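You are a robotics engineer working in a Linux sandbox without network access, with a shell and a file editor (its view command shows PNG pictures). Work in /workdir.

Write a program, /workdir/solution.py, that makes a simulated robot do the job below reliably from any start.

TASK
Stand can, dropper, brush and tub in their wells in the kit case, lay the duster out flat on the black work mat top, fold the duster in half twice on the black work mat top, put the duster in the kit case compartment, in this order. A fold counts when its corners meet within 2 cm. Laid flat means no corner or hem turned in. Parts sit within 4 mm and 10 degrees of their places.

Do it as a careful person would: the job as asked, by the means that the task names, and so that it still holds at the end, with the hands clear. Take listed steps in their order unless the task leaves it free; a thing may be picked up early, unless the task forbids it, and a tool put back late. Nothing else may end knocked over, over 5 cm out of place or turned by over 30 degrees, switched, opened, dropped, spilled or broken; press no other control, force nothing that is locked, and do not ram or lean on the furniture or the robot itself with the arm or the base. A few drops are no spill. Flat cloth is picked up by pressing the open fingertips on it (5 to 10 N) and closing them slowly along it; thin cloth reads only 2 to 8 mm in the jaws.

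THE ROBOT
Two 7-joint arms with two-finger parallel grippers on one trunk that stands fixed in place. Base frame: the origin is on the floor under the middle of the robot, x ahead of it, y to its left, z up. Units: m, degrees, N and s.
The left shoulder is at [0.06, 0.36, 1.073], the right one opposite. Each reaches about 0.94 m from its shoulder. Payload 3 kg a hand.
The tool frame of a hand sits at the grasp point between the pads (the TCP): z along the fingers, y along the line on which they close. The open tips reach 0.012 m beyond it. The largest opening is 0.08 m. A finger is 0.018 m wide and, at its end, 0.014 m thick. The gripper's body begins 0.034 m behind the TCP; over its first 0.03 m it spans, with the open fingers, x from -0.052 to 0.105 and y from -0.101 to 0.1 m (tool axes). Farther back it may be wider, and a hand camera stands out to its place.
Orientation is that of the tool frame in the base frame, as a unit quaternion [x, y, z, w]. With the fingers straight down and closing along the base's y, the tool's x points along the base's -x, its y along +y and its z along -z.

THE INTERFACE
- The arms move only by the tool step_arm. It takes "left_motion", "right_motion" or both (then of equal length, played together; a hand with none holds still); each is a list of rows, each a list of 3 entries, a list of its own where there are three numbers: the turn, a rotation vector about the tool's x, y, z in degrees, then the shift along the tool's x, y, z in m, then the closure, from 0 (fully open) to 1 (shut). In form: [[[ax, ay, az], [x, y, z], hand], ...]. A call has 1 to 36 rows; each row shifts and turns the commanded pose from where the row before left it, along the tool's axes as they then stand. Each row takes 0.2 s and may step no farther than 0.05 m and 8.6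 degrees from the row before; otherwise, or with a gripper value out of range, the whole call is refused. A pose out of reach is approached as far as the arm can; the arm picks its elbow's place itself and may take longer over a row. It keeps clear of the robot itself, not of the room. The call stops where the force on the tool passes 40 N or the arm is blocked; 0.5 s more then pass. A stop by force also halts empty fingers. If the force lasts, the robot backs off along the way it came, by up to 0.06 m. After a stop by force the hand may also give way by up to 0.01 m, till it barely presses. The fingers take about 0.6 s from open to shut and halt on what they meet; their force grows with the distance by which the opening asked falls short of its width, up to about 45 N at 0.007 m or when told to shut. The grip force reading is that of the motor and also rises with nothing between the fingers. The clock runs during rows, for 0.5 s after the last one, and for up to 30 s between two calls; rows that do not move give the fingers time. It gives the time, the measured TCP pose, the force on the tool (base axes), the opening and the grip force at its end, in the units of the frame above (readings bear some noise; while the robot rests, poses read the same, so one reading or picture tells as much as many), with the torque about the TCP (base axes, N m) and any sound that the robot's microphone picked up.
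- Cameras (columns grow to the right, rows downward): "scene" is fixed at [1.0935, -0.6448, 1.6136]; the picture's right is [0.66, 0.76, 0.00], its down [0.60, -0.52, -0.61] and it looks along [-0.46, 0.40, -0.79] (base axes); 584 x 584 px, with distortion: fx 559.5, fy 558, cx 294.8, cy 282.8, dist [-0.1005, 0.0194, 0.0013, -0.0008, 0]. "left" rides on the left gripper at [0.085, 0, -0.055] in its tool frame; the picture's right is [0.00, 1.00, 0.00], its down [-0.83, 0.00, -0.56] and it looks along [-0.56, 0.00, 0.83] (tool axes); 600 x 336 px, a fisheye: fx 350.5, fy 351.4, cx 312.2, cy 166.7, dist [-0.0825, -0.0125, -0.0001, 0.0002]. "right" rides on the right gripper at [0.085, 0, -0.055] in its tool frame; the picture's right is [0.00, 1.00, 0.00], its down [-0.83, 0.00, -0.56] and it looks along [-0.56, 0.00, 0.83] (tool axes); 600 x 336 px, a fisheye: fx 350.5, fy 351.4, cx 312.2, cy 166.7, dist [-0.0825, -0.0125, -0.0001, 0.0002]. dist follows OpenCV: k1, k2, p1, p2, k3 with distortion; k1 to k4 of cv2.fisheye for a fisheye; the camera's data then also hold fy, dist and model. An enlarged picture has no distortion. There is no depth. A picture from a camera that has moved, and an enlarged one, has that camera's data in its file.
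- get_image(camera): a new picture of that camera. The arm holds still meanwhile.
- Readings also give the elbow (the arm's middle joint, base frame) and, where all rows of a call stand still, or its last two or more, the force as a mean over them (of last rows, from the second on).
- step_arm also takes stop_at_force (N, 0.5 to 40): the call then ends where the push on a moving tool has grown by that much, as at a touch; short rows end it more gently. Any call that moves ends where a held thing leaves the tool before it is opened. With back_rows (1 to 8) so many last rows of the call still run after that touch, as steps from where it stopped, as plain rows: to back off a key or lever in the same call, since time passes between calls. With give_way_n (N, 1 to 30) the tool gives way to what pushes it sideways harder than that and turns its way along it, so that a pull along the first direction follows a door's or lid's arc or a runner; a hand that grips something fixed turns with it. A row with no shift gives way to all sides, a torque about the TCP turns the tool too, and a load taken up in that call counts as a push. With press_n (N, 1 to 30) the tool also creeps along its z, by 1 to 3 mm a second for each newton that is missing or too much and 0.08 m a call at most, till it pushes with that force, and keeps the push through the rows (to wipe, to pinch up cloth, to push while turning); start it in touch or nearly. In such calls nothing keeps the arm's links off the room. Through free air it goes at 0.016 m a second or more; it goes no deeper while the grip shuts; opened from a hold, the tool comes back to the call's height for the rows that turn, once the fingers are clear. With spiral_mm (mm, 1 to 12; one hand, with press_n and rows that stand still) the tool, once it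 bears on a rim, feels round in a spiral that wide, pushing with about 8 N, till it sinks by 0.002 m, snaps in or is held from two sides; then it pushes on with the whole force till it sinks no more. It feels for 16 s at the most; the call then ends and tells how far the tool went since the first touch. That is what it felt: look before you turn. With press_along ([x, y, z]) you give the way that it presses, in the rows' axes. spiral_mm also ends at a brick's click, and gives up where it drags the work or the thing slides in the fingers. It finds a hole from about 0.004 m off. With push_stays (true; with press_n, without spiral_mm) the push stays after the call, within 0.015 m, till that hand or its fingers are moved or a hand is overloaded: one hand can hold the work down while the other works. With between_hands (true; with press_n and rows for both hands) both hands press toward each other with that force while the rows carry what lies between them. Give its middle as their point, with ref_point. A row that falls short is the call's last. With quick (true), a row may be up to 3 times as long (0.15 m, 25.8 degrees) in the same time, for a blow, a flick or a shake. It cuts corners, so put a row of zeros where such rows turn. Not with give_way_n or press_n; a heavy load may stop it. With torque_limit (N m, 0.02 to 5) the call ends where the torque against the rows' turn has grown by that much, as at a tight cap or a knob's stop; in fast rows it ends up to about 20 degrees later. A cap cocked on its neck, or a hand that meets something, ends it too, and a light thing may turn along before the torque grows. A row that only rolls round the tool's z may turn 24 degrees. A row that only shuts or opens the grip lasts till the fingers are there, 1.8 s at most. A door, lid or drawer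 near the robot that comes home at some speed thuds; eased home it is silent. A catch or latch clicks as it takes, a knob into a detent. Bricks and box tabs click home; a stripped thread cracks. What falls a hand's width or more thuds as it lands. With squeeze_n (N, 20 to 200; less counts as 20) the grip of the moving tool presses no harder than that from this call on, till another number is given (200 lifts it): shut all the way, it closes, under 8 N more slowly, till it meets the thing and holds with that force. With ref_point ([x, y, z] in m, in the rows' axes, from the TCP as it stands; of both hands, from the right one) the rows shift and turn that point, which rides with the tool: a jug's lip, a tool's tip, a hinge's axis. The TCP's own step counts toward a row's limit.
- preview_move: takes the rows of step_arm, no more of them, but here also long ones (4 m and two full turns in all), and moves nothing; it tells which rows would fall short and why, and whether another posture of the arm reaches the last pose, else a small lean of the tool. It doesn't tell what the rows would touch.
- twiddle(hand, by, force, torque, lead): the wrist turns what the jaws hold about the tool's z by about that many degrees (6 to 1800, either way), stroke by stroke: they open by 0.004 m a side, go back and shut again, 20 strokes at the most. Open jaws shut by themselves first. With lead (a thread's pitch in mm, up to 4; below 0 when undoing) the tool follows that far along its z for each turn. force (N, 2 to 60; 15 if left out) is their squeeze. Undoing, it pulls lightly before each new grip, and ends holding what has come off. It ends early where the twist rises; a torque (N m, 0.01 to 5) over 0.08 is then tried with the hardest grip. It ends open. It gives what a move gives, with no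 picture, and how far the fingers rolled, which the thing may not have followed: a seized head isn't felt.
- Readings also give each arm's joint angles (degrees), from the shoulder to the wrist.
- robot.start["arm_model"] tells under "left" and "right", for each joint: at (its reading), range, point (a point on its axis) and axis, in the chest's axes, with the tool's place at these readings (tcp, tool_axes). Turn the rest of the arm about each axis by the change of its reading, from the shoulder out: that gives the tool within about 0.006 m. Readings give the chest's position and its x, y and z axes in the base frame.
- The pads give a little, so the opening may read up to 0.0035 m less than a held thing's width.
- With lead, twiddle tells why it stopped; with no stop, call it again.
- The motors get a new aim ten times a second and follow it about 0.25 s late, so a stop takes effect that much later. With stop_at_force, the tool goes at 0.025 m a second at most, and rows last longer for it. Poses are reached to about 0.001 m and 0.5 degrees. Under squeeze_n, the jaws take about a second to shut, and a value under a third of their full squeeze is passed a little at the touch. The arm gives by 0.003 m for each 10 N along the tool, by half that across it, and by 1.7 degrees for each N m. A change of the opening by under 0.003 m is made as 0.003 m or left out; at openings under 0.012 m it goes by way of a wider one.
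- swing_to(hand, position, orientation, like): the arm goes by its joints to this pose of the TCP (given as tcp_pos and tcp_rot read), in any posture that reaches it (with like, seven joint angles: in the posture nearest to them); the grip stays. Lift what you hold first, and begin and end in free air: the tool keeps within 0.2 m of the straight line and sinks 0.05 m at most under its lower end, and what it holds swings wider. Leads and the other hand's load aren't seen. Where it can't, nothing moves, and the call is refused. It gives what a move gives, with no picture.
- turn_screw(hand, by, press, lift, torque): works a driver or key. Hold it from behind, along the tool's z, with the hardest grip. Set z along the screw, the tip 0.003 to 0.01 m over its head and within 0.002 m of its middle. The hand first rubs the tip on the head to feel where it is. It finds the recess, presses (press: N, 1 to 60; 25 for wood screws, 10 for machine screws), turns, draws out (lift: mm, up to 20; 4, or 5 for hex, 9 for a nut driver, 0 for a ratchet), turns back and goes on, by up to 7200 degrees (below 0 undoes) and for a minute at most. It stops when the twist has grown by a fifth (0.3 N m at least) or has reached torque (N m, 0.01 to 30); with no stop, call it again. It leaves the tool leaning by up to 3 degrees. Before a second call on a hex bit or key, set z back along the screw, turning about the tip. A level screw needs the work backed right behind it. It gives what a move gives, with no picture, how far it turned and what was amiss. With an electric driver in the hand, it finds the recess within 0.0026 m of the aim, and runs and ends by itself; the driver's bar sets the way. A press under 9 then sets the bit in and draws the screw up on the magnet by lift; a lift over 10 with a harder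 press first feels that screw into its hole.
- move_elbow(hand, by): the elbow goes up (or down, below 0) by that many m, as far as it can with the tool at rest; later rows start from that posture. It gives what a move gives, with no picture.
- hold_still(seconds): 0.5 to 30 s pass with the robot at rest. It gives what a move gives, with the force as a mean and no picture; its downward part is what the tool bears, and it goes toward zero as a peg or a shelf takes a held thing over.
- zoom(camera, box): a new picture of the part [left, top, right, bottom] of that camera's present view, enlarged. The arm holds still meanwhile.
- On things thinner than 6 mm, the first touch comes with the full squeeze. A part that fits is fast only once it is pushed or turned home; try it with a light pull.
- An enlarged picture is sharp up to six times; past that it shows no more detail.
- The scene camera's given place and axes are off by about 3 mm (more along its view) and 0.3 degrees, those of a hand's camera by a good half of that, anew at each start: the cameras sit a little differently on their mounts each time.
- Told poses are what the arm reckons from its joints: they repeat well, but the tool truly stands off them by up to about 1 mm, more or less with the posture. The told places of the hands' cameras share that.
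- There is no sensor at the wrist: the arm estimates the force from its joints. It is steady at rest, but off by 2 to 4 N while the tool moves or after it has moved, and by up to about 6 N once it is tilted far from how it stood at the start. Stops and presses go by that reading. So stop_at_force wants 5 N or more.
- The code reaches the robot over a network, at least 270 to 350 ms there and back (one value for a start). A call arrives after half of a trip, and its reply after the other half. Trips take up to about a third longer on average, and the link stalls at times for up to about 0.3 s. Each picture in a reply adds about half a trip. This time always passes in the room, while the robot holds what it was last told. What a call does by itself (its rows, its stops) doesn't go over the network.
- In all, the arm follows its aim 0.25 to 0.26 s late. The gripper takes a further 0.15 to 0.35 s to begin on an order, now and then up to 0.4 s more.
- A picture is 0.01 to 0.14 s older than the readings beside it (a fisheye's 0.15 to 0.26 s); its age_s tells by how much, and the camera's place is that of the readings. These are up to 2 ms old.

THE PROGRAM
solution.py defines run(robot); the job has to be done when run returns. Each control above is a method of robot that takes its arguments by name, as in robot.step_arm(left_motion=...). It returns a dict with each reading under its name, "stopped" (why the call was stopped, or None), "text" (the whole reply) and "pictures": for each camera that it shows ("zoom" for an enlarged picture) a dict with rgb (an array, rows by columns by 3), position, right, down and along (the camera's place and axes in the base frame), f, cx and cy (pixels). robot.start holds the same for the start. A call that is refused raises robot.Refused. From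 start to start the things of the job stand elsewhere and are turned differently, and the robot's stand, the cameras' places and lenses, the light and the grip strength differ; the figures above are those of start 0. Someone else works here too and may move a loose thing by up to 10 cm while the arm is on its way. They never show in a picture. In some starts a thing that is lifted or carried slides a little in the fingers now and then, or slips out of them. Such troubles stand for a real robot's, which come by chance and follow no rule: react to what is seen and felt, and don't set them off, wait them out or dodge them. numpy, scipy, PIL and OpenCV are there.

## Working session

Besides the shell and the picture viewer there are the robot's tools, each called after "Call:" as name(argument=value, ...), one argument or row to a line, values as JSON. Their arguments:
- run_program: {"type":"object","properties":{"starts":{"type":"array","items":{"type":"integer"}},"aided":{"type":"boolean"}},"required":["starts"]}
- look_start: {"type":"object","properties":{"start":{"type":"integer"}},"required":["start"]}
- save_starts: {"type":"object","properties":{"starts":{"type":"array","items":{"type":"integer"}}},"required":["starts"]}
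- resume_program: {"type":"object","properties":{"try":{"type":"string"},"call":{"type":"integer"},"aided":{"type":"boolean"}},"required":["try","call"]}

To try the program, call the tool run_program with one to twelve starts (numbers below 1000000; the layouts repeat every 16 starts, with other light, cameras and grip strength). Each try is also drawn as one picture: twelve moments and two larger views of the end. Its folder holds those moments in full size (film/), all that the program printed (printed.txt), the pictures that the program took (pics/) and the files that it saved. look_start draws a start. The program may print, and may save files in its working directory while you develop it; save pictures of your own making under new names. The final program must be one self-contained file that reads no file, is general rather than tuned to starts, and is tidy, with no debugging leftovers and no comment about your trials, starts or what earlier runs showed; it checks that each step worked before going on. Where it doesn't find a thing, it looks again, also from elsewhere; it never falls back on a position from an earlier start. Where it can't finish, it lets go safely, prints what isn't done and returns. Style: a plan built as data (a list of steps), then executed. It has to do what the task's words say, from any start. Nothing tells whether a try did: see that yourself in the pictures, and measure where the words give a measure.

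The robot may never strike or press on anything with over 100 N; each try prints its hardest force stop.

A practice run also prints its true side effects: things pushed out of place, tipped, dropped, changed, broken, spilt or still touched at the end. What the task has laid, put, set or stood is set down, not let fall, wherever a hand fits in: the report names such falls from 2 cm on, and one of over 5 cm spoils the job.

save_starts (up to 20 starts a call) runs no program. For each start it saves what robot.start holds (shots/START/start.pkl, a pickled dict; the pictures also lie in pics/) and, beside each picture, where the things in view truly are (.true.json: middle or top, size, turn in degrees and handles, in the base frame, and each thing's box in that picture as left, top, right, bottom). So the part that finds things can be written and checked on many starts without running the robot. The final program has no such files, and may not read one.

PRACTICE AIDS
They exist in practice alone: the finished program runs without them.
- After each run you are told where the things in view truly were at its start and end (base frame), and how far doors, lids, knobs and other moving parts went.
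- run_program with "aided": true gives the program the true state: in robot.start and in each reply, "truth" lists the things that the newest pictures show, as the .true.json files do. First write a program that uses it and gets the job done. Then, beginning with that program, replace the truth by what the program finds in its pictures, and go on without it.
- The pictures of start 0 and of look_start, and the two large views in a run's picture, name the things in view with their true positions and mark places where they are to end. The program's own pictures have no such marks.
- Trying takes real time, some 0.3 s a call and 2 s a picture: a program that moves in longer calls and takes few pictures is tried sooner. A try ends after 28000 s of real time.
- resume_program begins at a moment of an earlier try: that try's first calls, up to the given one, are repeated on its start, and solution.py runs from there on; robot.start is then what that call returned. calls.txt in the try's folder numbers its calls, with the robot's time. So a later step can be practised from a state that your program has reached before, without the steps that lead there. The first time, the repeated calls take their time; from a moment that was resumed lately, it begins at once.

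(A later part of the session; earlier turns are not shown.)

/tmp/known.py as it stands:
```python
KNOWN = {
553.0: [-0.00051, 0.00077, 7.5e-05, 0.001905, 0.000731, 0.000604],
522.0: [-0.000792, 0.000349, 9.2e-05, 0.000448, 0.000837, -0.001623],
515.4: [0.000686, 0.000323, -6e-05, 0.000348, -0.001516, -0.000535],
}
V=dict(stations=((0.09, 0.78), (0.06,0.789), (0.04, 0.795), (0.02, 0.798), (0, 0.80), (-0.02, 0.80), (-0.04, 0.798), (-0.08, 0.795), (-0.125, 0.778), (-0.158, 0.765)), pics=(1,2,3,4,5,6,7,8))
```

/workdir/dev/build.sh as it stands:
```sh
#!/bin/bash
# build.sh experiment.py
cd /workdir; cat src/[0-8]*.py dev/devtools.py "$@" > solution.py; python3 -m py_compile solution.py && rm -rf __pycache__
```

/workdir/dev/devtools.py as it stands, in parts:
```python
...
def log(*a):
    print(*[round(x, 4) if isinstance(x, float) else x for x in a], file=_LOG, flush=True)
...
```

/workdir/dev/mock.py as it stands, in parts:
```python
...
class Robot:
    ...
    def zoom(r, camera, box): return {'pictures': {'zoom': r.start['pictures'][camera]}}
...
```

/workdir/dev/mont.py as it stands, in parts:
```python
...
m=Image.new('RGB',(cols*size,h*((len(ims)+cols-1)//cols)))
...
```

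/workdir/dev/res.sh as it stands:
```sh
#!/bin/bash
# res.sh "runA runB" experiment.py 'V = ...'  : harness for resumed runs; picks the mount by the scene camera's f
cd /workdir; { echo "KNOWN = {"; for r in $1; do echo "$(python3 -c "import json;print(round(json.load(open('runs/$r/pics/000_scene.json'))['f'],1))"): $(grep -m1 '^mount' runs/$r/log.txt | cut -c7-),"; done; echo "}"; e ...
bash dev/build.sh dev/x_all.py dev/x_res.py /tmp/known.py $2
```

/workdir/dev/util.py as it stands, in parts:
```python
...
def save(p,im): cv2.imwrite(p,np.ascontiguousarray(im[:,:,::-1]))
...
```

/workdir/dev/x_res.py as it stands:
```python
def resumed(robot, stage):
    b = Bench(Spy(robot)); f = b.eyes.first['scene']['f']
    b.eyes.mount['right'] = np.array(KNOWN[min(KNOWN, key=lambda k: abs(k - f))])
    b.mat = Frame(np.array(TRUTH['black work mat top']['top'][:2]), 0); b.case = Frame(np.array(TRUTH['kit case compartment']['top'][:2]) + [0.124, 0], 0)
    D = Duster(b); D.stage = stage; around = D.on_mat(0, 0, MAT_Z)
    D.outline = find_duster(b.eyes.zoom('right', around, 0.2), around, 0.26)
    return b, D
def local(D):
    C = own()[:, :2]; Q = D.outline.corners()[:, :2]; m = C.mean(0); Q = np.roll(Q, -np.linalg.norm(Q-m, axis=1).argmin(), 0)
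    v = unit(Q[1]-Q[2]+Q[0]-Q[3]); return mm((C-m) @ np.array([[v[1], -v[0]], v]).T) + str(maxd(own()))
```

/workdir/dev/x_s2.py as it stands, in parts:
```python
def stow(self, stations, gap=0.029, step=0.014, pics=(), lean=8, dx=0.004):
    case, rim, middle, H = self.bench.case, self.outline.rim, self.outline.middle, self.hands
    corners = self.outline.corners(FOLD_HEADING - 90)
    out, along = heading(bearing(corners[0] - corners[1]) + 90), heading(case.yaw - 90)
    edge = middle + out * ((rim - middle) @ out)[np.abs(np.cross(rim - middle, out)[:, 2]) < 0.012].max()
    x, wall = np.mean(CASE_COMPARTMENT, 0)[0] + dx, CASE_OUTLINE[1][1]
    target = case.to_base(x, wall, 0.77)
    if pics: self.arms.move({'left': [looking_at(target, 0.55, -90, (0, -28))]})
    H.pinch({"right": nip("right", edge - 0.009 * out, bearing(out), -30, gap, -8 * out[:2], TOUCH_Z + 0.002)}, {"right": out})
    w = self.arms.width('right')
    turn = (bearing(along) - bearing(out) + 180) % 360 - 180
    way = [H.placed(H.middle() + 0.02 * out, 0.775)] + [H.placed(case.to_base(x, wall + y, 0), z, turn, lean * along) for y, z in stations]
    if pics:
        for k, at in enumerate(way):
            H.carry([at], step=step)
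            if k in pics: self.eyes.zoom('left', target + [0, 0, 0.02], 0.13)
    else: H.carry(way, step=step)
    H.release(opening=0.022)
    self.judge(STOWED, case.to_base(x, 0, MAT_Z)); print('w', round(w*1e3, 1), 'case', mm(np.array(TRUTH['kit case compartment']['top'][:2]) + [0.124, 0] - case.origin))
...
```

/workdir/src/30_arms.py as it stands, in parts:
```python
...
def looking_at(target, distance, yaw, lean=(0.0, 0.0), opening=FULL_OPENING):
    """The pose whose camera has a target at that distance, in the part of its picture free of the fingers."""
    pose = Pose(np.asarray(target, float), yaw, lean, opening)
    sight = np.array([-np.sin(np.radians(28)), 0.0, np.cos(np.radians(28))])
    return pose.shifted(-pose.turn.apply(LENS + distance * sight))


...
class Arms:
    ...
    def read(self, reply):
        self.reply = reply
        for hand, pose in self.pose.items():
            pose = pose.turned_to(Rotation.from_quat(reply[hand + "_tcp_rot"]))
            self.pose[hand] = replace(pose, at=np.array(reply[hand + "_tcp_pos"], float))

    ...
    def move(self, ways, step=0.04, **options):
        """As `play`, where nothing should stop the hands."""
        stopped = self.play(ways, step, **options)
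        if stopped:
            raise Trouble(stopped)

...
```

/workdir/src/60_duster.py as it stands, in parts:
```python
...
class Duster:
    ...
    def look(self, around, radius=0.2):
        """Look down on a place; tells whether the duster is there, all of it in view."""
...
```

Call:
resume_program(
  try="041_start9",
  call=155,
  aided=true,
)

```text
start 9: the program ran to its end; ended at 410 s after 31 calls; force stops 0; side effects: none; picture: runs/043_start9/film.png
truly, at the start (base frame, m): spray can middle [0.809, -0.418, 0.794], turned -125.0 degrees; oil dropper middle [0.656, -0.413, 0.777], turned 51.0 degrees; dusting brush middle [0.703, -0.395, 0.785], turned -10.0 degrees; swab tub middle [0.919, -0.41, 0.779], turned 49.0 degrees; duster middle [0.673, 0.102, 0.756], its own corners [[0.594, 0.198, 0.746], [0.564, 0.017, 0.745], [0.774, 0.006, 0.745], [0.786, 0.187, 0.745]], 54% lying open; black work mat top top [0.73, -0.195, 0.742], turned -90.0 degrees; kit case compartment top [0.675, -0.567, 0.744], turned -90.0 degrees; new battery middle [0.62, 0.238, 0.771], turned -82.0 degrees; rag dish middle [0.676, 0.102, 0.751], turned -93.0 degrees; thick lens middle [0.718, 0.31, 0.85], turned -90.0 degrees; reflector cup middle [0.718, 0.31, 0.833], turned -90.0 degrees; lantern head middle [0.718, 0.31, 0.825], turned -90.0 degrees; sponge middle [0.2, -0.72, 0.776]; lantern body middle [0.718, 0.31, 0.769], turned -90.0 degrees
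truly, at the end (base frame, m): spray can middle [0.8, -0.495, 0.798], turned -125.0 degrees; oil dropper middle [0.798, -0.54, 0.781], turned 112.0 degrees; dusting brush middle [0.798, -0.581, 0.789], turned 31.0 degrees; swab tub middle [0.799, -0.636, 0.783], turned 100.0 degrees; duster middle [0.679, -0.568, 0.748], its own corners [[0.751, -0.503, 0.745], [0.743, -0.509, 0.745], [0.736, -0.506, 0.747], [0.738, -0.498, 0.748]], 27% lying open; black work mat top top [0.73, -0.195, 0.742], turned -90.0 degrees; kit case compartment top [0.675, -0.567, 0.744], turned -90.0 degrees; new battery middle [0.62, 0.238, 0.771], turned -82.0 degrees; thick lens middle [0.718, 0.31, 0.85], turned -90.0 degrees; reflector cup middle [0.718, 0.31, 0.833], turned -90.0 degrees; lantern head middle [0.718, 0.31, 0.825], turned -90.0 degrees; lantern body middle [0.718, 0.31, 0.769], turned -90.0 degrees; rag dish middle [0.676, 0.102, 0.751], turned -93.0 degrees; scrap tray middle [0.862, 0.21, 0.755], turned -90.0 degrees; dead battery middle [0.85, 0.42, 0.771], turned -90.0 degrees
w 3.8 case [0,0]
[[9,1],[3,-7],[-7,1],[-5,5]]16 [[9,1],[1,-5],[-6,-2],[-4,6]]15 5 0.264
```

```bash
cd /workdir; ls runs/043_start9 runs/043_start9/pics | head -60; cat dev/mont.py; cat dev/lg.sh; cat dev/jp.py
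```

```text
runs/043_start9:
calls.txt
film
film.png
log.txt
pics
printed.txt
solution.py

runs/043_start9/pics:
193_zoom.json
193_zoom.png
194_scene.json
194_scene.png
195_left.json
195_left.png
196_right.json
196_right.png
197_zoom.json
197_zoom.png
206_zoom.json
206_zoom.png
208_zoom.json
208_zoom.png
210_zoom.json
210_zoom.png
212_zoom.json
212_zoom.png
214_zoom.json
214_zoom.png
216_zoom.json
216_zoom.png
218_zoom.json
218_zoom.png
220_zoom.json
220_zoom.png
226_zoom.json
226_zoom.png
import sys
from PIL import Image, ImageDraw
import os
out, cols, size = sys.argv[1], int(sys.argv[2]), int(sys.argv[3])
fs = sys.argv[4:]
ims=[Image.open(f).convert('RGB') for f in fs]
ims=[i.resize((size, int(size*i.height/i.width)), Image.LANCZOS) for i in ims]
h=max(i.height for i in ims)
m=Image.new('RGB',(cols*size,h*((len(ims)+cols-1)//cols)))
for k,i in enumerate(ims):
    ImageDraw.Draw(i).text((3,3),os.path.basename(fs[k])[:-4],fill=(255,0,255))
    m.paste(i,((k%cols)*size,(k//cols)*h))
m.save(out)
#!/bin/bash
# lg.sh run from-pattern [n]
sed -n "/$2/,\$p" /workdir/runs/$1/log.txt | grep -E '^#|DUSTER|=====|TROUBLE|extra' | grep -v ' zoom \|get_image' | sed 's/real=[0-9]* //; s/,press_along=\[[^]]*\]//; s/; the commanded pose is now the measured one//; s/0\.\([0-9]\)/.\1/g; s/, /,/g' | cut -c1-${W:-200} | head -n ${3:-100}
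"""jp.py run from to [cols size]: montage of the pictures on which the duster was judged"""
import sys,glob,re,subprocess
run=sys.argv[1]; L=open(f'/workdir/runs/{run}/log.txt').read().splitlines(); P=sorted(glob.glob(f'/workdir/runs/{run}/pics/*_zoom.png')); k=-1; fs=[]; T=[]
for l in L:
    if re.match(r'#\d+ zoom',l): k+=1
    if 'JUDGE' in l: fs.append(P[k]); T.append(' '.join(l.split()[1:5]))
a,b=int(sys.argv[2]),int(sys.argv[3]); print(*T[a:b],sep=' | ')
if len(sys.argv)>4: subprocess.run(['python3','/workdir/dev/mont.py','/tmp/m.png',sys.argv[4],sys.argv[5],*fs[a:b]])
else: print(*fs[a:b],file=open('/tmp/fs','a'))
```

```bash
cd /workdir; python3 dev/mont.py /tmp/m.png 4 380 runs/043_start9/pics/2{06,08,10,12,14,16,18,20}_zoom.png
```

```text
(no output)
```

View /tmp/m.png

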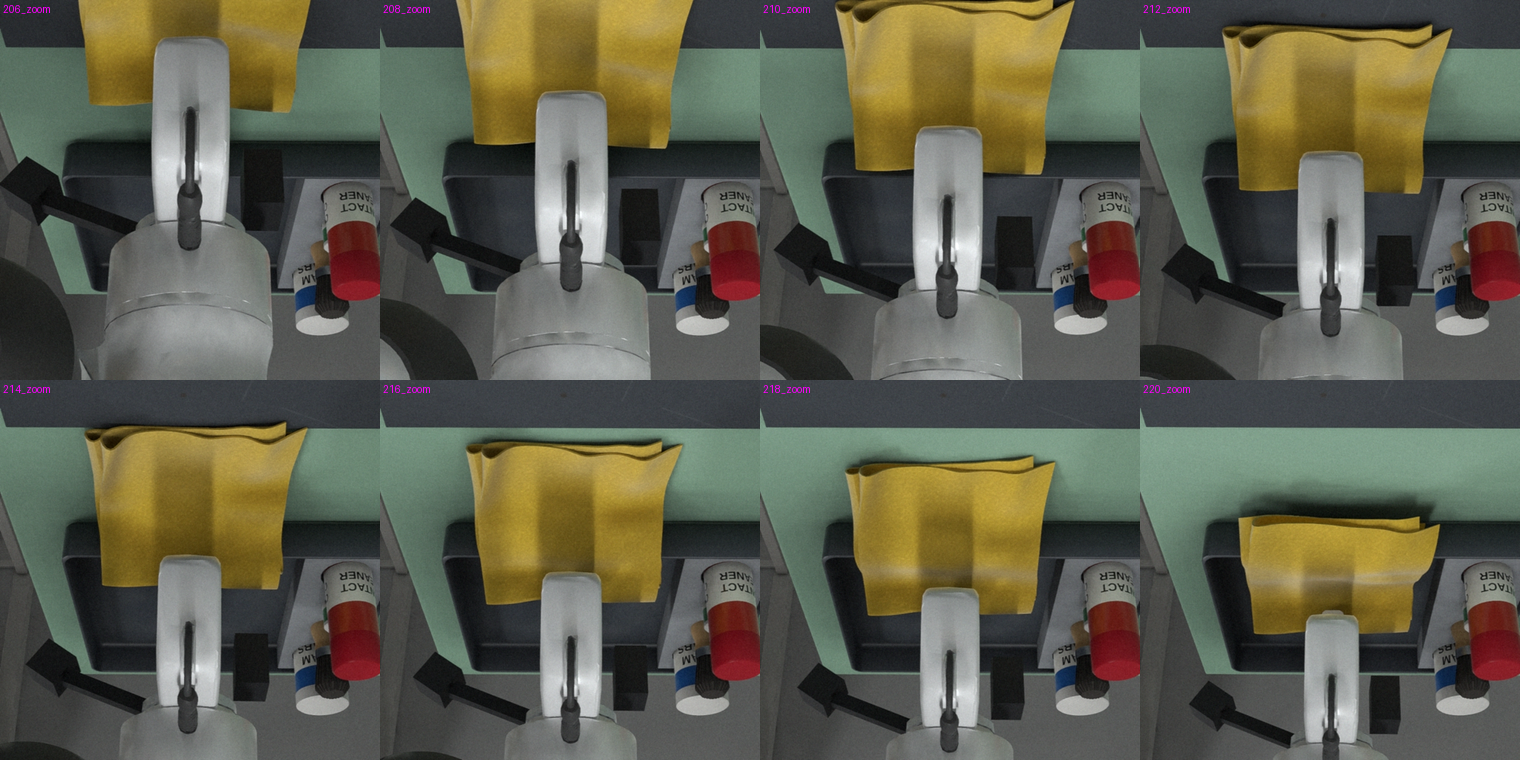

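```bash
cd /workdir; bash dev/lg.sh 041_start9 'put the duster in' 14;  bash dev/lg.sh 041_start6 'put the duster in' 12; bash dev/res.sh "041_start6 041_start9 038_start2" dev/x_s2.py "V=dict(stations=((0.09, 0.78), (0.04, 0.795), (0, 0.80), (-0.08, 0.795), (-0.125, 0.778), (-0.158, 0.765)))"
```

```text
===== put the duster in the compartment call 155
#156 t=368.2 r11   | r [.6574,-.2972,.7821] F[-.5,.3,1.9] w.029 g.2
#157 t=369.9 r4,stop_at_force=7   | r [.6562,-.2981,.7582] F[.9,.9,2.3] w.029 g.1
#158 t=373.0 r11,press_n=7   | r [.6636,-.2861,.7582] F[-1.6,-2.1,8.1] w.0061 g17.5
#159 t=379.4 r28   | r [.6852,-.6186,.785] F[.0,11.8,4.0] w.0034 g24.1
TROUBLE the right arm fell short
===== recover put the duster in the compartment call 159
#160 hold_still seconds=.5
#161 t=385.9 r11   | r [.6807,-.6225,.8614] F[-.6,1.4,.4] w.0301 g.0
#162 t=389.9 l13,r13   | l [.5206,.2503,.9807] F[-.1,-.5,-2.0] w.0398 g.1 | r [.4948,-.2443,1.1298] F[.5,1.0,.4] w.04 g.1
#164 t=393.6 l11,r11   | l [.5207,.4796,.98] F[.3,-.6,.0] w.0398 g.1 | r [.4794,.1303,1.1299] F[.9,-.2,.8] w.04 g.1
#166 t=396.4 l7   | l [.2996,.4802,1.0489] F[1.8,-.9,-1.4] w.0797 g.1
#167 t=40.6 r13   | r [.3512,-.4499,1.0212] F[.4,-.1,.4] w.0799 g.1
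#169 t=404.6 l9,r9   | l [.5219,.2522,.9793] F[.3,-.1,.6] w.0398 g.1 | r [.4806,-.5603,1.1316] F[-.3,-.3,1.5] w.0401 g.0
===== put the duster in the compartment call 178
#179 t=408.7 r11   | r [.6574,-.2477,.7809] F[.3,-.9,-2.0] w.0282 g.0
#180 t=41.4 r4,stop_at_force=7   | r [.6568,-.2457,.7594] F[.2,-1.2,-1.1] w.0282 g.1
#181 t=413.4 r11,press_n=7   | r [.6643,-.2329,.757] F[.8,-3.3,7.4] w.0045 g27.5
#182 t=419.8 r28   | r [.6763,-.5716,.7628] F[1.7,.4,-.5] w.003 g43.6
#183 t=428.8 r11   | r [.6758,-.572,.8624] F[-1.4,-.9,-.6] w.0219 g.1
#184 t=432.1 l9,r9   | l [.5207,.2501,.9801] F[-1.2,-.6,.5] w.0405 g.0 | r [.4907,-.5172,1.1266] F[1.0,.3,-.6] w.0399 g.1
#186 t=434.6 r6   | r [.71,-.5172,.9669] F[1.2,-.9,.6] w.0801 g.2
===== recover put the duster in the compartment call 187
#188 hold_still seconds=.5
#189 t=44.3 l8,r8   | l [.5197,.25,.9801] F[-.6,-.8,-.5] w.0405 g.1 | r [.4937,-.527,1.1313] F[1.2,-1.3,-.1] w.0399 g.0
===== stand the can in its well call 190
```

Call:
resume_program(
  try="041_start9",
  call=155,
  aided=true,
)

```text
start 9: the program ran to its end; ended at 390 s after 11 calls; force stops 0; side effects: none; picture: runs/044_start9/film.png
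truly, at the start (base frame, m): spray can middle [0.809, -0.418, 0.794], turned -125.0 degrees; oil dropper middle [0.656, -0.413, 0.777], turned 51.0 degrees; dusting brush middle [0.703, -0.395, 0.785], turned -10.0 degrees; swab tub middle [0.919, -0.41, 0.779], turned 49.0 degrees; duster middle [0.673, 0.102, 0.756], its own corners [[0.594, 0.198, 0.746], [0.564, 0.017, 0.745], [0.774, 0.006, 0.745], [0.786, 0.187, 0.745]], 54% lying open; black work mat top top [0.73, -0.195, 0.742], turned -90.0 degrees; kit case compartment top [0.675, -0.567, 0.744], turned -90.0 degrees; new battery middle [0.62, 0.238, 0.771], turned -82.0 degrees; rag dish middle [0.676, 0.102, 0.751], turned -93.0 degrees; thick lens middle [0.718, 0.31, 0.85], turned -90.0 degrees; reflector cup middle [0.718, 0.31, 0.833], turned -90.0 degrees; lantern head middle [0.718, 0.31, 0.825], turned -90.0 degrees; sponge middle [0.2, -0.72, 0.776]; lantern body middle [0.718, 0.31, 0.769], turned -90.0 degrees
truly, at the end (base frame, m): spray can middle [0.8, -0.495, 0.798], turned -125.0 degrees; oil dropper middle [0.798, -0.54, 0.781], turned 112.0 degrees; dusting brush middle [0.798, -0.581, 0.789], turned 31.0 degrees; swab tub middle [0.799, -0.636, 0.783], turned 100.0 degrees; duster middle [0.68, -0.567, 0.748], its own corners [[0.752, -0.502, 0.745], [0.745, -0.507, 0.745], [0.737, -0.505, 0.747], [0.738, -0.495, 0.749]], 27% lying open; black work mat top top [0.73, -0.195, 0.742], turned -90.0 degrees; kit case compartment top [0.675, -0.567, 0.744], turned -90.0 degrees; new battery middle [0.62, 0.238, 0.771], turned -82.0 degrees; thick lens middle [0.718, 0.31, 0.85], turned -90.0 degrees; reflector cup middle [0.718, 0.31, 0.833], turned -90.0 degrees; lantern head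 middle [0.718, 0.31, 0.825], turned -90.0 degrees; lantern body middle [0.718, 0.31, 0.769], turned -90.0 degrees; rag dish middle [0.676, 0.102, 0.751], turned -93.0 degrees; scrap tray middle [0.862, 0.21, 0.755], turned -90.0 degrees; dead battery middle [0.85, 0.42, 0.771], turned -90.0 degrees
w 6.5 case [0,0]
[[9,1],[3,-7],[-7,1],[-5,5]]16 [[9,0],[2,-5],[-6,-3],[-5,7]]16 5 0.264
```

```bash
cd /workdir; ls runs/041_start9/pics | grep png | tail -22 | tr '\n' ' '; echo; ls runs/041_start9/film; sed -n '155,180p' runs/041_start9/calls.txt | cut -c1-150; for s in 6 12; do grep -n 'put the duster in' runs/041_start$s/log.txt | head -2; bash dev/lg.sh 041_start$s '===== put the duster in' 8; done
```

```text
232_zoom.png 233_zoom.png 235_zoom.png 236_zoom.png 239_zoom.png 240_zoom.png 242_zoom.png 243_zoom.png 248_zoom.png 250_zoom.png 256_zoom.png 258_zoom.png 263_zoom.png 265_zoom.png 270_zoom.png 272_zoom.png 278_zoom.png 280_zoom.png 285_zoom.png 287_zoom.png 293_zoom.png 295_zoom.png 
00_0s.png
01_26s.png
02_53s.png
03_78s.png
04_104s.png
05_131s.png
06_184s.png
07_234s.png
08_298s.png
09_379s.png
10_470s.png
11_559s.png
155 364.9 s zoom
156 368.2 s step_arm
157 369.9 s step_arm
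158 373.0 s step_arm
159 379.4 s step_arm
160 380.8 s hold_still
161 385.9 s step_arm
162 389.9 s step_arm
163 390.2 s zoom
164 393.6 s step_arm
165 393.9 s zoom
166 396.4 s step_arm
167 400.6 s step_arm
168 401.0 s get_image
169 404.6 s step_arm
170 405.0 s zoom
171 408.6 s step_arm
172 410.3 s step_arm
173 413.6 s step_arm
174 421.6 s step_arm
175 423.6 s step_arm
176 428.2 s step_arm
177 431.6 s step_arm
178 431.9 s zoom
179 435.0 s step_arm
180 435.4 s zoom
342:===== put the duster in the compartment call 178
351:REC {"stage": "put the duster in the compartment", "tag": "done", "aim": 5, "got": 4, "C": [[0.734, -0.468, 0.759], [0.726, -0.474, 0.756], [0.722, -0.482, 0.752], [0.745, -0.47, 0.762]], "Q": [[0.61801, -0.47922, 0.745], [0.61895, -0.59263, 0.745], [0.7443, -0.58055, 0.745], [0.76405, -0.47207, 0.745]], "n": 185}
===== put the duster in the compartment call 178
#179 t=408.7 r11   | r [.6574,-.2477,.7809] F[.3,-.9,-2.0] w.0282 g.0
#180 t=41.4 r4,stop_at_force=7   | r [.6568,-.2457,.7594] F[.2,-1.2,-1.1] w.0282 g.1
#181 t=413.4 r11,press_n=7   | r [.6643,-.2329,.757] F[.8,-3.3,7.4] w.0045 g27.5
#182 t=419.8 r28   | r [.6763,-.5716,.7628] F[1.7,.4,-.5] w.003 g43.6
#183 t=428.8 r11   | r [.6758,-.572,.8624] F[-1.4,-.9,-.6] w.0219 g.1
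#184 t=432.1 l9,r9   | l [.5207,.2501,.9801] F[-1.2,-.6,.5] w.0405 g.0 | r [.4907,-.5172,1.1266] F[1.0,.3,-.6] w.0399 g.1
#186 t=434.6 r6   | r [.71,-.5172,.9669] F[1.2,-.9,.6] w.0801 g.2
274:===== put the duster in the compartment call 142
279:===== recover put the duster in the compartment call 145
===== put the duster in the compartment call 142
#143 t=329.0 r11   | r [.6707,-.2524,.7819] F[-1.2,-.3,-2.0] w.0285 g.1
#144 t=33.9 r4,stop_at_force=7   | r [.6704,-.2544,.7599] F[-4.0,-.8,-.5] w.0285 g.0
#145 t=334.5 r11,press_n=7   | r [.678,-.2417,.7576] F[-2.6,-2.9,7.0] w.0033 g31.8
TROUBLE the right hand has pinched 3.3 mm of cloth
===== recover put the duster in the compartment call 145
#146 hold_still seconds=.5
#147 t=337.2 r2   | r [.6806,-.2344,.7578] F[-2.5,-1.5,2.0] w.0033 g31.6
```

```bash
cd /workdir; ls runs/041_start9/pics | grep png | tr '\n' ' ' | cut -c600-1100; echo; ls runs/041_start6/pics | grep png | tr '\n' ' '| tail -c 500; python3 dev/mont.py /tmp/m.png 3 500 runs/041_start9/film/09_379s.png runs/041_start9/film/10_470s.png $(python3 - <<'EOF'
import glob,re
for run,n in (('041_start9',170),('041_start6',185),('041_start6',187)):
    L=open(f'/workdir/runs/{run}/log.txt').read().splitlines(); P=sorted(glob.glob(f'/workdir/runs/{run}/pics/*_zoom.png')); k=-1
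    for l in L:
        if re.match(r'#\d+ zoom',l):
            k+=1
            if l.startswith(f'#{n} '): print(P[k])
EOF
)
```

```text
3_zoom.png 207_scene.png 209_zoom.png 218_zoom.png 220_zoom.png 223_zoom.png 226_zoom.png 227_zoom.png 229_zoom.png 230_zoom.png 232_zoom.png 233_zoom.png 235_zoom.png 236_zoom.png 239_zoom.png 240_zoom.png 242_zoom.png 243_zoom.png 248_zoom.png 250_zoom.png 256_zoom.png 258_zoom.png 263_zoom.png 265_zoom.png 270_zoom.png 272_zoom.png 278_zoom.png 280_zoom.png 285_zoom.png 287_zoom.png 293_zoom.png 295_zoom.png 

png 168_zoom.png 181_zoom.png 188_zoom.png 194_left.png 196_right.png 202_zoom.png 208_left.png 209_right.png 216_zoom.png 224_zoom.png 226_zoom.png 229_zoom.png 232_zoom.png 233_zoom.png 235_zoom.png 236_zoom.png 238_zoom.png 239_zoom.png 241_zoom.png 242_zoom.png 245_zoom.png 246_zoom.png 248_zoom.png 249_zoom.png 254_zoom.png 256_zoom.png 262_zoom.png 264_zoom.png 269_zoom.png 271_zoom.png 276_zoom.png 278_zoom.png 284_zoom.png 286_zoom.png 291_zoom.png 293_zoom.png 298_zoom.png 300_zoom.png 
```

View /tmp/m.png

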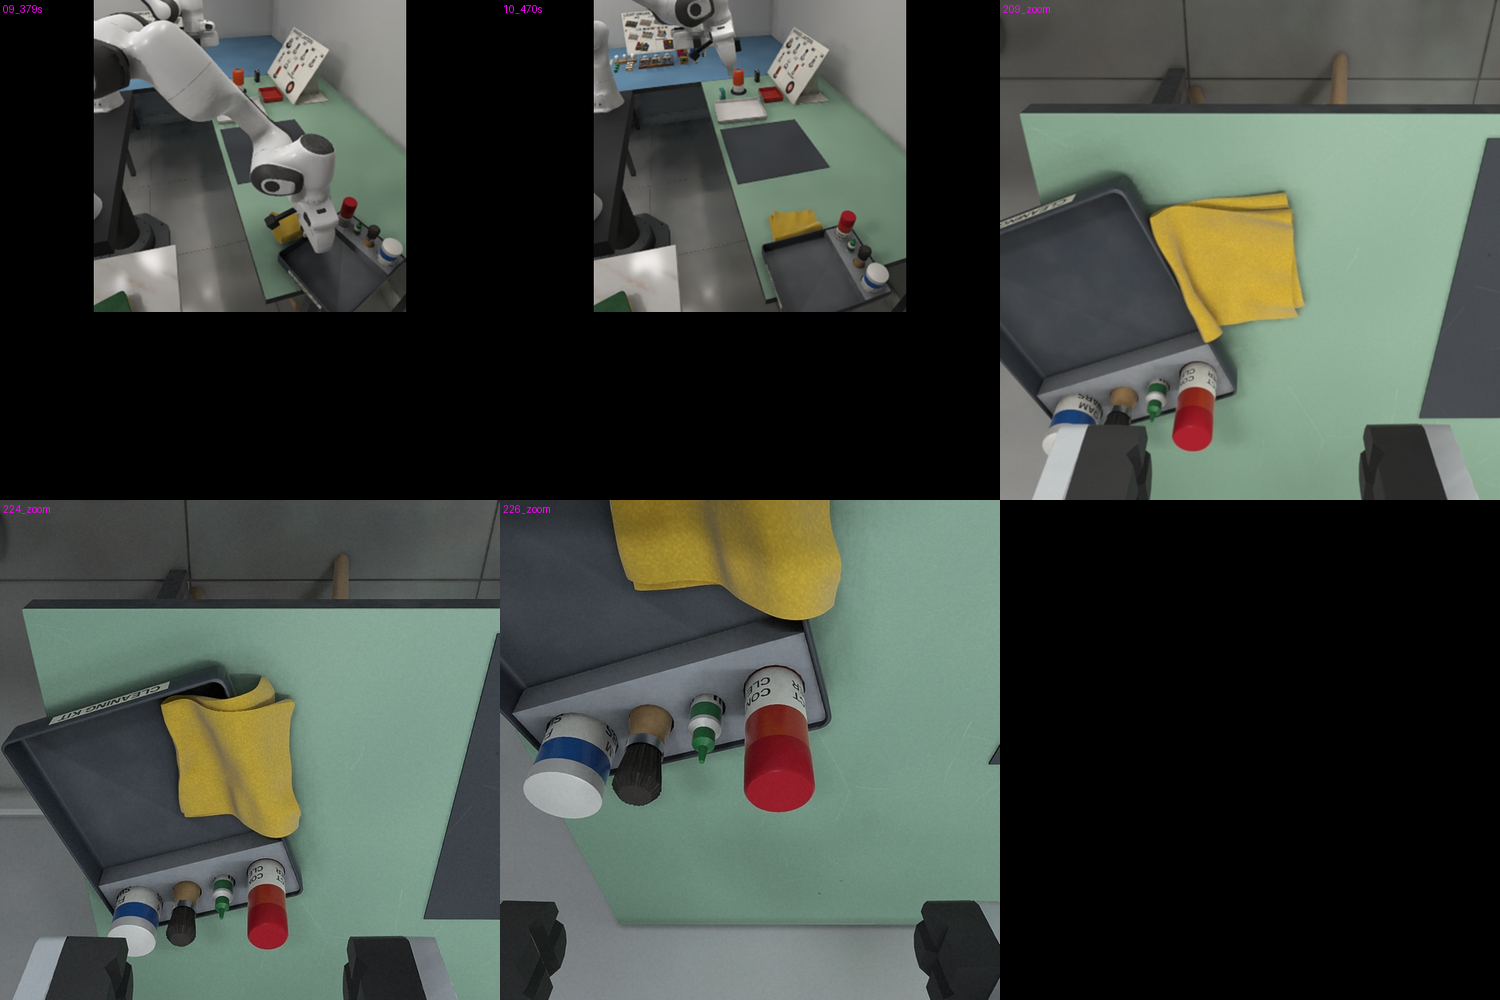

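```bash
cd /workdir; python3 - <<'EOF'
s=open('dev/x_s2.py').read()
s=s.replace("if pics: self.arms.move({'left': [looking_at(target, 0.55, -90, (0, -28))]})\n    ","")
s=s.replace("self.eyes.zoom('left', target + [0, 0, 0.02], 0.13)","self.eyes.zoom('scene', target + [0, 0.02, 0.02], 0.12); self.eyes.look('right')")
s=s.replace("z, turn, lean * along) for y, z in stations]","z, turn, lean * along) for y, z, lean in stations]")
open('dev/x_s2.py','w').write(s)
EOF
bash dev/res.sh "041_start6 041_start9 038_start2" dev/x_s2.py "V=dict(stations=((0.10, 0.785, 8), (0.06,0.81,15), (0.03, 0.825,20), (0, 0.825,20), (-0.04, 0.82,20), (-0.08, 0.80,15), (-0.125, 0.778,8), (-0.158, 0.765,8)), pics=(2,3,4,5))"
```

```text
(no output)
```

Call:
resume_program(
  try="041_start9",
  call=155,
  aided=true,
)

```text
start 9: the program ran to its end; ended at 401 s after 27 calls; force stops 0; side effects: none; picture: runs/045_start9/film.png
truly, at the start (base frame, m): spray can middle [0.809, -0.418, 0.794], turned -125.0 degrees; oil dropper middle [0.656, -0.413, 0.777], turned 51.0 degrees; dusting brush middle [0.703, -0.395, 0.785], turned -10.0 degrees; swab tub middle [0.919, -0.41, 0.779], turned 49.0 degrees; duster middle [0.673, 0.102, 0.756], its own corners [[0.594, 0.198, 0.746], [0.564, 0.017, 0.745], [0.774, 0.006, 0.745], [0.786, 0.187, 0.745]], 54% lying open; black work mat top top [0.73, -0.195, 0.742], turned -90.0 degrees; kit case compartment top [0.675, -0.567, 0.744], turned -90.0 degrees; new battery middle [0.62, 0.238, 0.771], turned -82.0 degrees; rag dish middle [0.676, 0.102, 0.751], turned -93.0 degrees; thick lens middle [0.718, 0.31, 0.85], turned -90.0 degrees; reflector cup middle [0.718, 0.31, 0.833], turned -90.0 degrees; lantern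 head middle [0.718, 0.31, 0.825], turned -90.0 degrees; sponge middle [0.2, -0.72, 0.776]; lantern body middle [0.718, 0.31, 0.769], turned -90.0 degrees
truly, at the end (base frame, m): spray can middle [0.8, -0.495, 0.798], turned -125.0 degrees; oil dropper middle [0.798, -0.54, 0.781], turned 112.0 degrees; dusting brush middle [0.798, -0.581, 0.789], turned 31.0 degrees; swab tub middle [0.799, -0.636, 0.783], turned 100.0 degrees; duster middle [0.679, -0.568, 0.748], its own corners [[0.749, -0.5, 0.745], [0.742, -0.508, 0.745], [0.735, -0.505, 0.747], [0.737, -0.497, 0.748]], 27% lying open; black work mat top top [0.73, -0.195, 0.742], turned -90.0 degrees; kit case compartment top [0.675, -0.567, 0.744], turned -90.0 degrees; new battery middle [0.62, 0.238, 0.771], turned -82.0 degrees; thick lens middle [0.718, 0.31, 0.85], turned -90.0 degrees; reflector cup middle [0.718, 0.31, 0.833], turned -90.0 degrees; lantern head middle [0.718, 0.31, 0.825], turned -90.0 degrees; lantern body middle [0.718, 0.31, 0.769], turned -90.0 degrees; rag dish middle [0.676, 0.102, 0.751], turned -93.0 degrees; scrap tray middle [0.862, 0.21, 0.755], turned -90.0 degrees; dead battery middle [0.85, 0.42, 0.771], turned -90.0 degrees
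w 4.0 case [0,0]
[[9,1],[3,-7],[-7,1],[-5,5]]16 [[8,2],[1,-6],[-6,-2],[-4,6]]15 5 0.261
```

```bash
cd /workdir; r=$(ls -d runs/* | tail -1); python3 dev/mont.py /tmp/m.png 4 380 $(ls $r/pics/*_zoom.png | tail -5 | head -4) $(ls $r/pics/*_right.png | tail -4)
```

```text
(no output)
```

View /tmp/m.png

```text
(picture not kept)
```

```bash
cd /workdir; bash dev/res.sh "041_start6 041_start9 038_start2" dev/x_s2.py "V=dict(stations=((0.10, 0.785, -5), (0.06,0.81,-20), (0.03, 0.825,-30), (0, 0.83,-30), (-0.04, 0.825,-30), (-0.08, 0.81,-20), (-0.125, 0.785,-5), (-0.158, 0.765,8)), pics=(2,3,4,5))"
```

```text
(no output)
```

Call:
resume_program(
  try="041_start9",
  call=155,
  aided=true,
)

```text
start 9: the program ran to its end; ended at 401 s after 27 calls; force stops 0; side effects: none; picture: runs/046_start9/film.png
truly, at the start (base frame, m): spray can middle [0.809, -0.418, 0.794], turned -125.0 degrees; oil dropper middle [0.656, -0.413, 0.777], turned 51.0 degrees; dusting brush middle [0.703, -0.395, 0.785], turned -10.0 degrees; swab tub middle [0.919, -0.41, 0.779], turned 49.0 degrees; duster middle [0.673, 0.102, 0.756], its own corners [[0.594, 0.198, 0.746], [0.564, 0.017, 0.745], [0.774, 0.006, 0.745], [0.786, 0.187, 0.745]], 54% lying open; black work mat top top [0.73, -0.195, 0.742], turned -90.0 degrees; kit case compartment top [0.675, -0.567, 0.744], turned -90.0 degrees; new battery middle [0.62, 0.238, 0.771], turned -82.0 degrees; rag dish middle [0.676, 0.102, 0.751], turned -93.0 degrees; thick lens middle [0.718, 0.31, 0.85], turned -90.0 degrees; reflector cup middle [0.718, 0.31, 0.833], turned -90.0 degrees; lantern head middle [0.718, 0.31, 0.825], turned -90.0 degrees; sponge middle [0.2, -0.72, 0.776]; lantern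 body middle [0.718, 0.31, 0.769], turned -90.0 degrees
truly, at the end (base frame, m): spray can middle [0.8, -0.495, 0.798], turned -125.0 degrees; oil dropper middle [0.798, -0.54, 0.781], turned 112.0 degrees; dusting brush middle [0.798, -0.581, 0.789], turned 31.0 degrees; swab tub middle [0.799, -0.636, 0.783], turned 100.0 degrees; duster middle [0.682, -0.568, 0.748], its own corners [[0.755, -0.504, 0.745], [0.746, -0.507, 0.745], [0.738, -0.506, 0.747], [0.74, -0.498, 0.748]], 27% lying open; black work mat top top [0.73, -0.195, 0.742], turned -90.0 degrees; kit case compartment top [0.675, -0.567, 0.744], turned -90.0 degrees; new battery middle [0.62, 0.238, 0.771], turned -82.0 degrees; thick lens middle [0.718, 0.31, 0.85], turned -90.0 degrees; reflector cup middle [0.718, 0.31, 0.833], turned -90.0 degrees; lantern head middle [0.718, 0.31, 0.825], turned -90.0 degrees; lantern body middle [0.718, 0.31, 0.769], turned -90.0 degrees; rag dish middle [0.676, 0.102, 0.751], turned -93.0 degrees; scrap tray middle [0.862, 0.21, 0.755], turned -90.0 degrees; dead battery middle [0.85, 0.42, 0.771], turned -90.0 degrees
w 4.1 case [0,0]
[[9,1],[3,-7],[-7,1],[-5,5]]16 [[10,0],[1,-3],[-7,-2],[-5,6]]17 5 0.263
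```

```bash
cd /workdir; r=$(ls -d runs/* | tail -1); python3 dev/mont.py /tmp/m.png 5 300 $(ls $r/pics/*_zoom.png | tail -5) $(ls $r/pics/*_right.png | tail -4)
```

```text
(no output)
```

View /tmp/m.png

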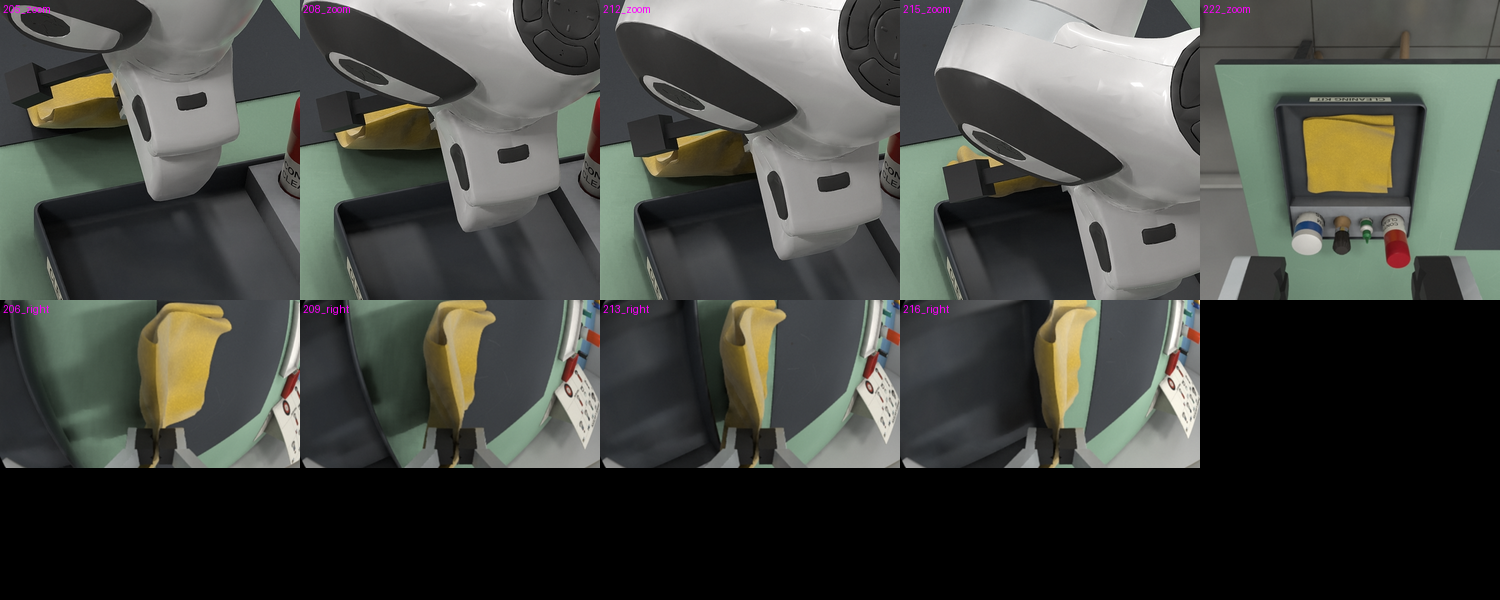

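```bash
cd /workdir; bash dev/res.sh "041_start6 041_start9 038_start2" dev/x_s2.py "V=dict(stations=((0.09, 0.78,8), (0.04, 0.795,8), (0, 0.80,8), (-0.04, 0.7975,8), (-0.08, 0.795,8), (-0.125, 0.778,8), (-0.158, 0.765,8)), pics=(2,3,4,5))"
```

```text
(no output)
```

Call:
resume_program(
  try="041_start6",
  call=178,
  aided=true,
)

```text
start 6: the program ran to its end; ended at 437 s after 26 calls; force stops 0; side effects: none; picture: runs/047_start6/film.png
truly, at the start (base frame, m): spray can middle [0.936, -0.42, 0.794], turned 52.0 degrees; oil dropper middle [0.616, -0.37, 0.777], turned -17.0 degrees; dusting brush middle [0.557, -0.382, 0.785], turned -79.0 degrees; swab tub middle [0.767, -0.352, 0.779], turned 163.0 degrees; duster middle [0.676, 0.137, 0.756], its own corners [[0.582, 0.217, 0.746], [0.584, 0.033, 0.745], [0.793, 0.06, 0.745], [0.772, 0.24, 0.745]], 54% lying open; black work mat top top [0.73, -0.145, 0.742], turned -90.0 degrees; kit case compartment top [0.675, -0.517, 0.744], turned -90.0 degrees; rag dish middle [0.679, 0.137, 0.751], turned -83.0 degrees; new battery middle [0.62, 0.288, 0.771], turned -82.0 degrees; thick lens middle [0.718, 0.36, 0.85], turned -90.0 degrees; lantern head middle [0.718, 0.36, 0.825], turned -90.0 degrees; kit case middle [0.71, -0.517, 0.757], turned -90.0 degrees
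truly, at the end (base frame, m): spray can middle [0.799, -0.446, 0.798], turned 62.0 degrees; oil dropper middle [0.799, -0.492, 0.781], turned 96.0 degrees; dusting brush middle [0.798, -0.533, 0.789], turned -39.0 degrees; swab tub middle [0.799, -0.586, 0.783], turned -127.0 degrees; duster middle [0.676, -0.524, 0.748], its own corners [[0.749, -0.458, 0.745], [0.736, -0.465, 0.745], [0.735, -0.462, 0.746], [0.741, -0.458, 0.746]], 27% lying open; black work mat top top [0.73, -0.145, 0.742], turned -90.0 degrees; kit case compartment top [0.674, -0.518, 0.744], turned -90.0 degrees; new battery middle [0.62, 0.288, 0.771], turned -82.0 degrees; thick lens middle [0.718, 0.36, 0.85], turned -90.0 degrees; reflector cup middle [0.718, 0.36, 0.833], turned -90.0 degrees; lantern head middle [0.718, 0.36, 0.825], turned -90.0 degrees; rag dish middle [0.679, 0.137, 0.751], turned -83.0 degrees; lantern body middle [0.718, 0.36, 0.769], turned -90.0 degrees; scrap tray middle [0.862, 0.26, 0.755], turned -90.0 degrees; dead battery middle [0.85, 0.47, 0.771], turned -90.0 degrees
w 3.9 case [0,0]
[[7,2],[-2,-5],[-6,2],[1,2]]13 [[9,2],[-4,-4],[-5,-1],[1,3]]15 5 0.257
```

```bash
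cd /workdir; r=$(ls -d runs/* | tail -1); python3 dev/mont.py /tmp/m.png 5 300 $(ls $r/pics/*_zoom.png | tail -5) $(ls $r/pics/*_right.png | tail -4); python3 -c "
from PIL import Image; i=Image.open('/tmp/m.png'); i.crop((0,0,1500,470)).save('/tmp/m.png')"
```

```text
(no output)
```

View /tmp/m.png

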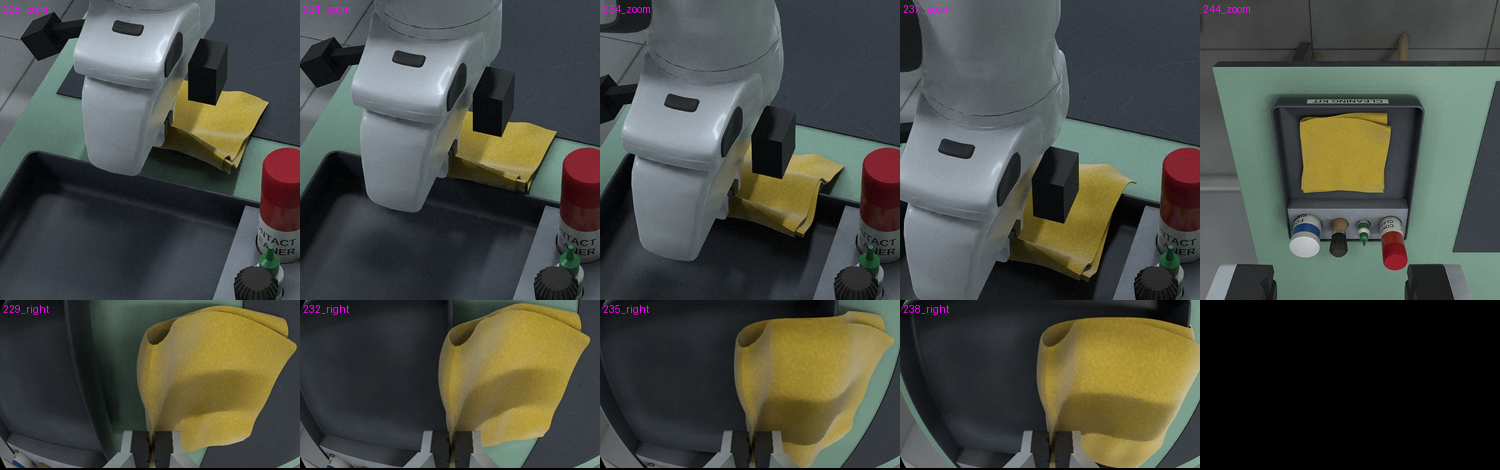

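```bash
cd /workdir; bash dev/res.sh "041_start6 041_start9 038_start2" dev/x_s2.py "V=dict(stations=((0.11,0.785,0),(0.07,0.815,-8),(0.035,0.835,-12),(-0.02,0.835,-12),(-0.08,0.815,-8),(-0.125,0.785,0),(-0.158,0.765,8)), step=0.011)"
```

```text
(no output)
```

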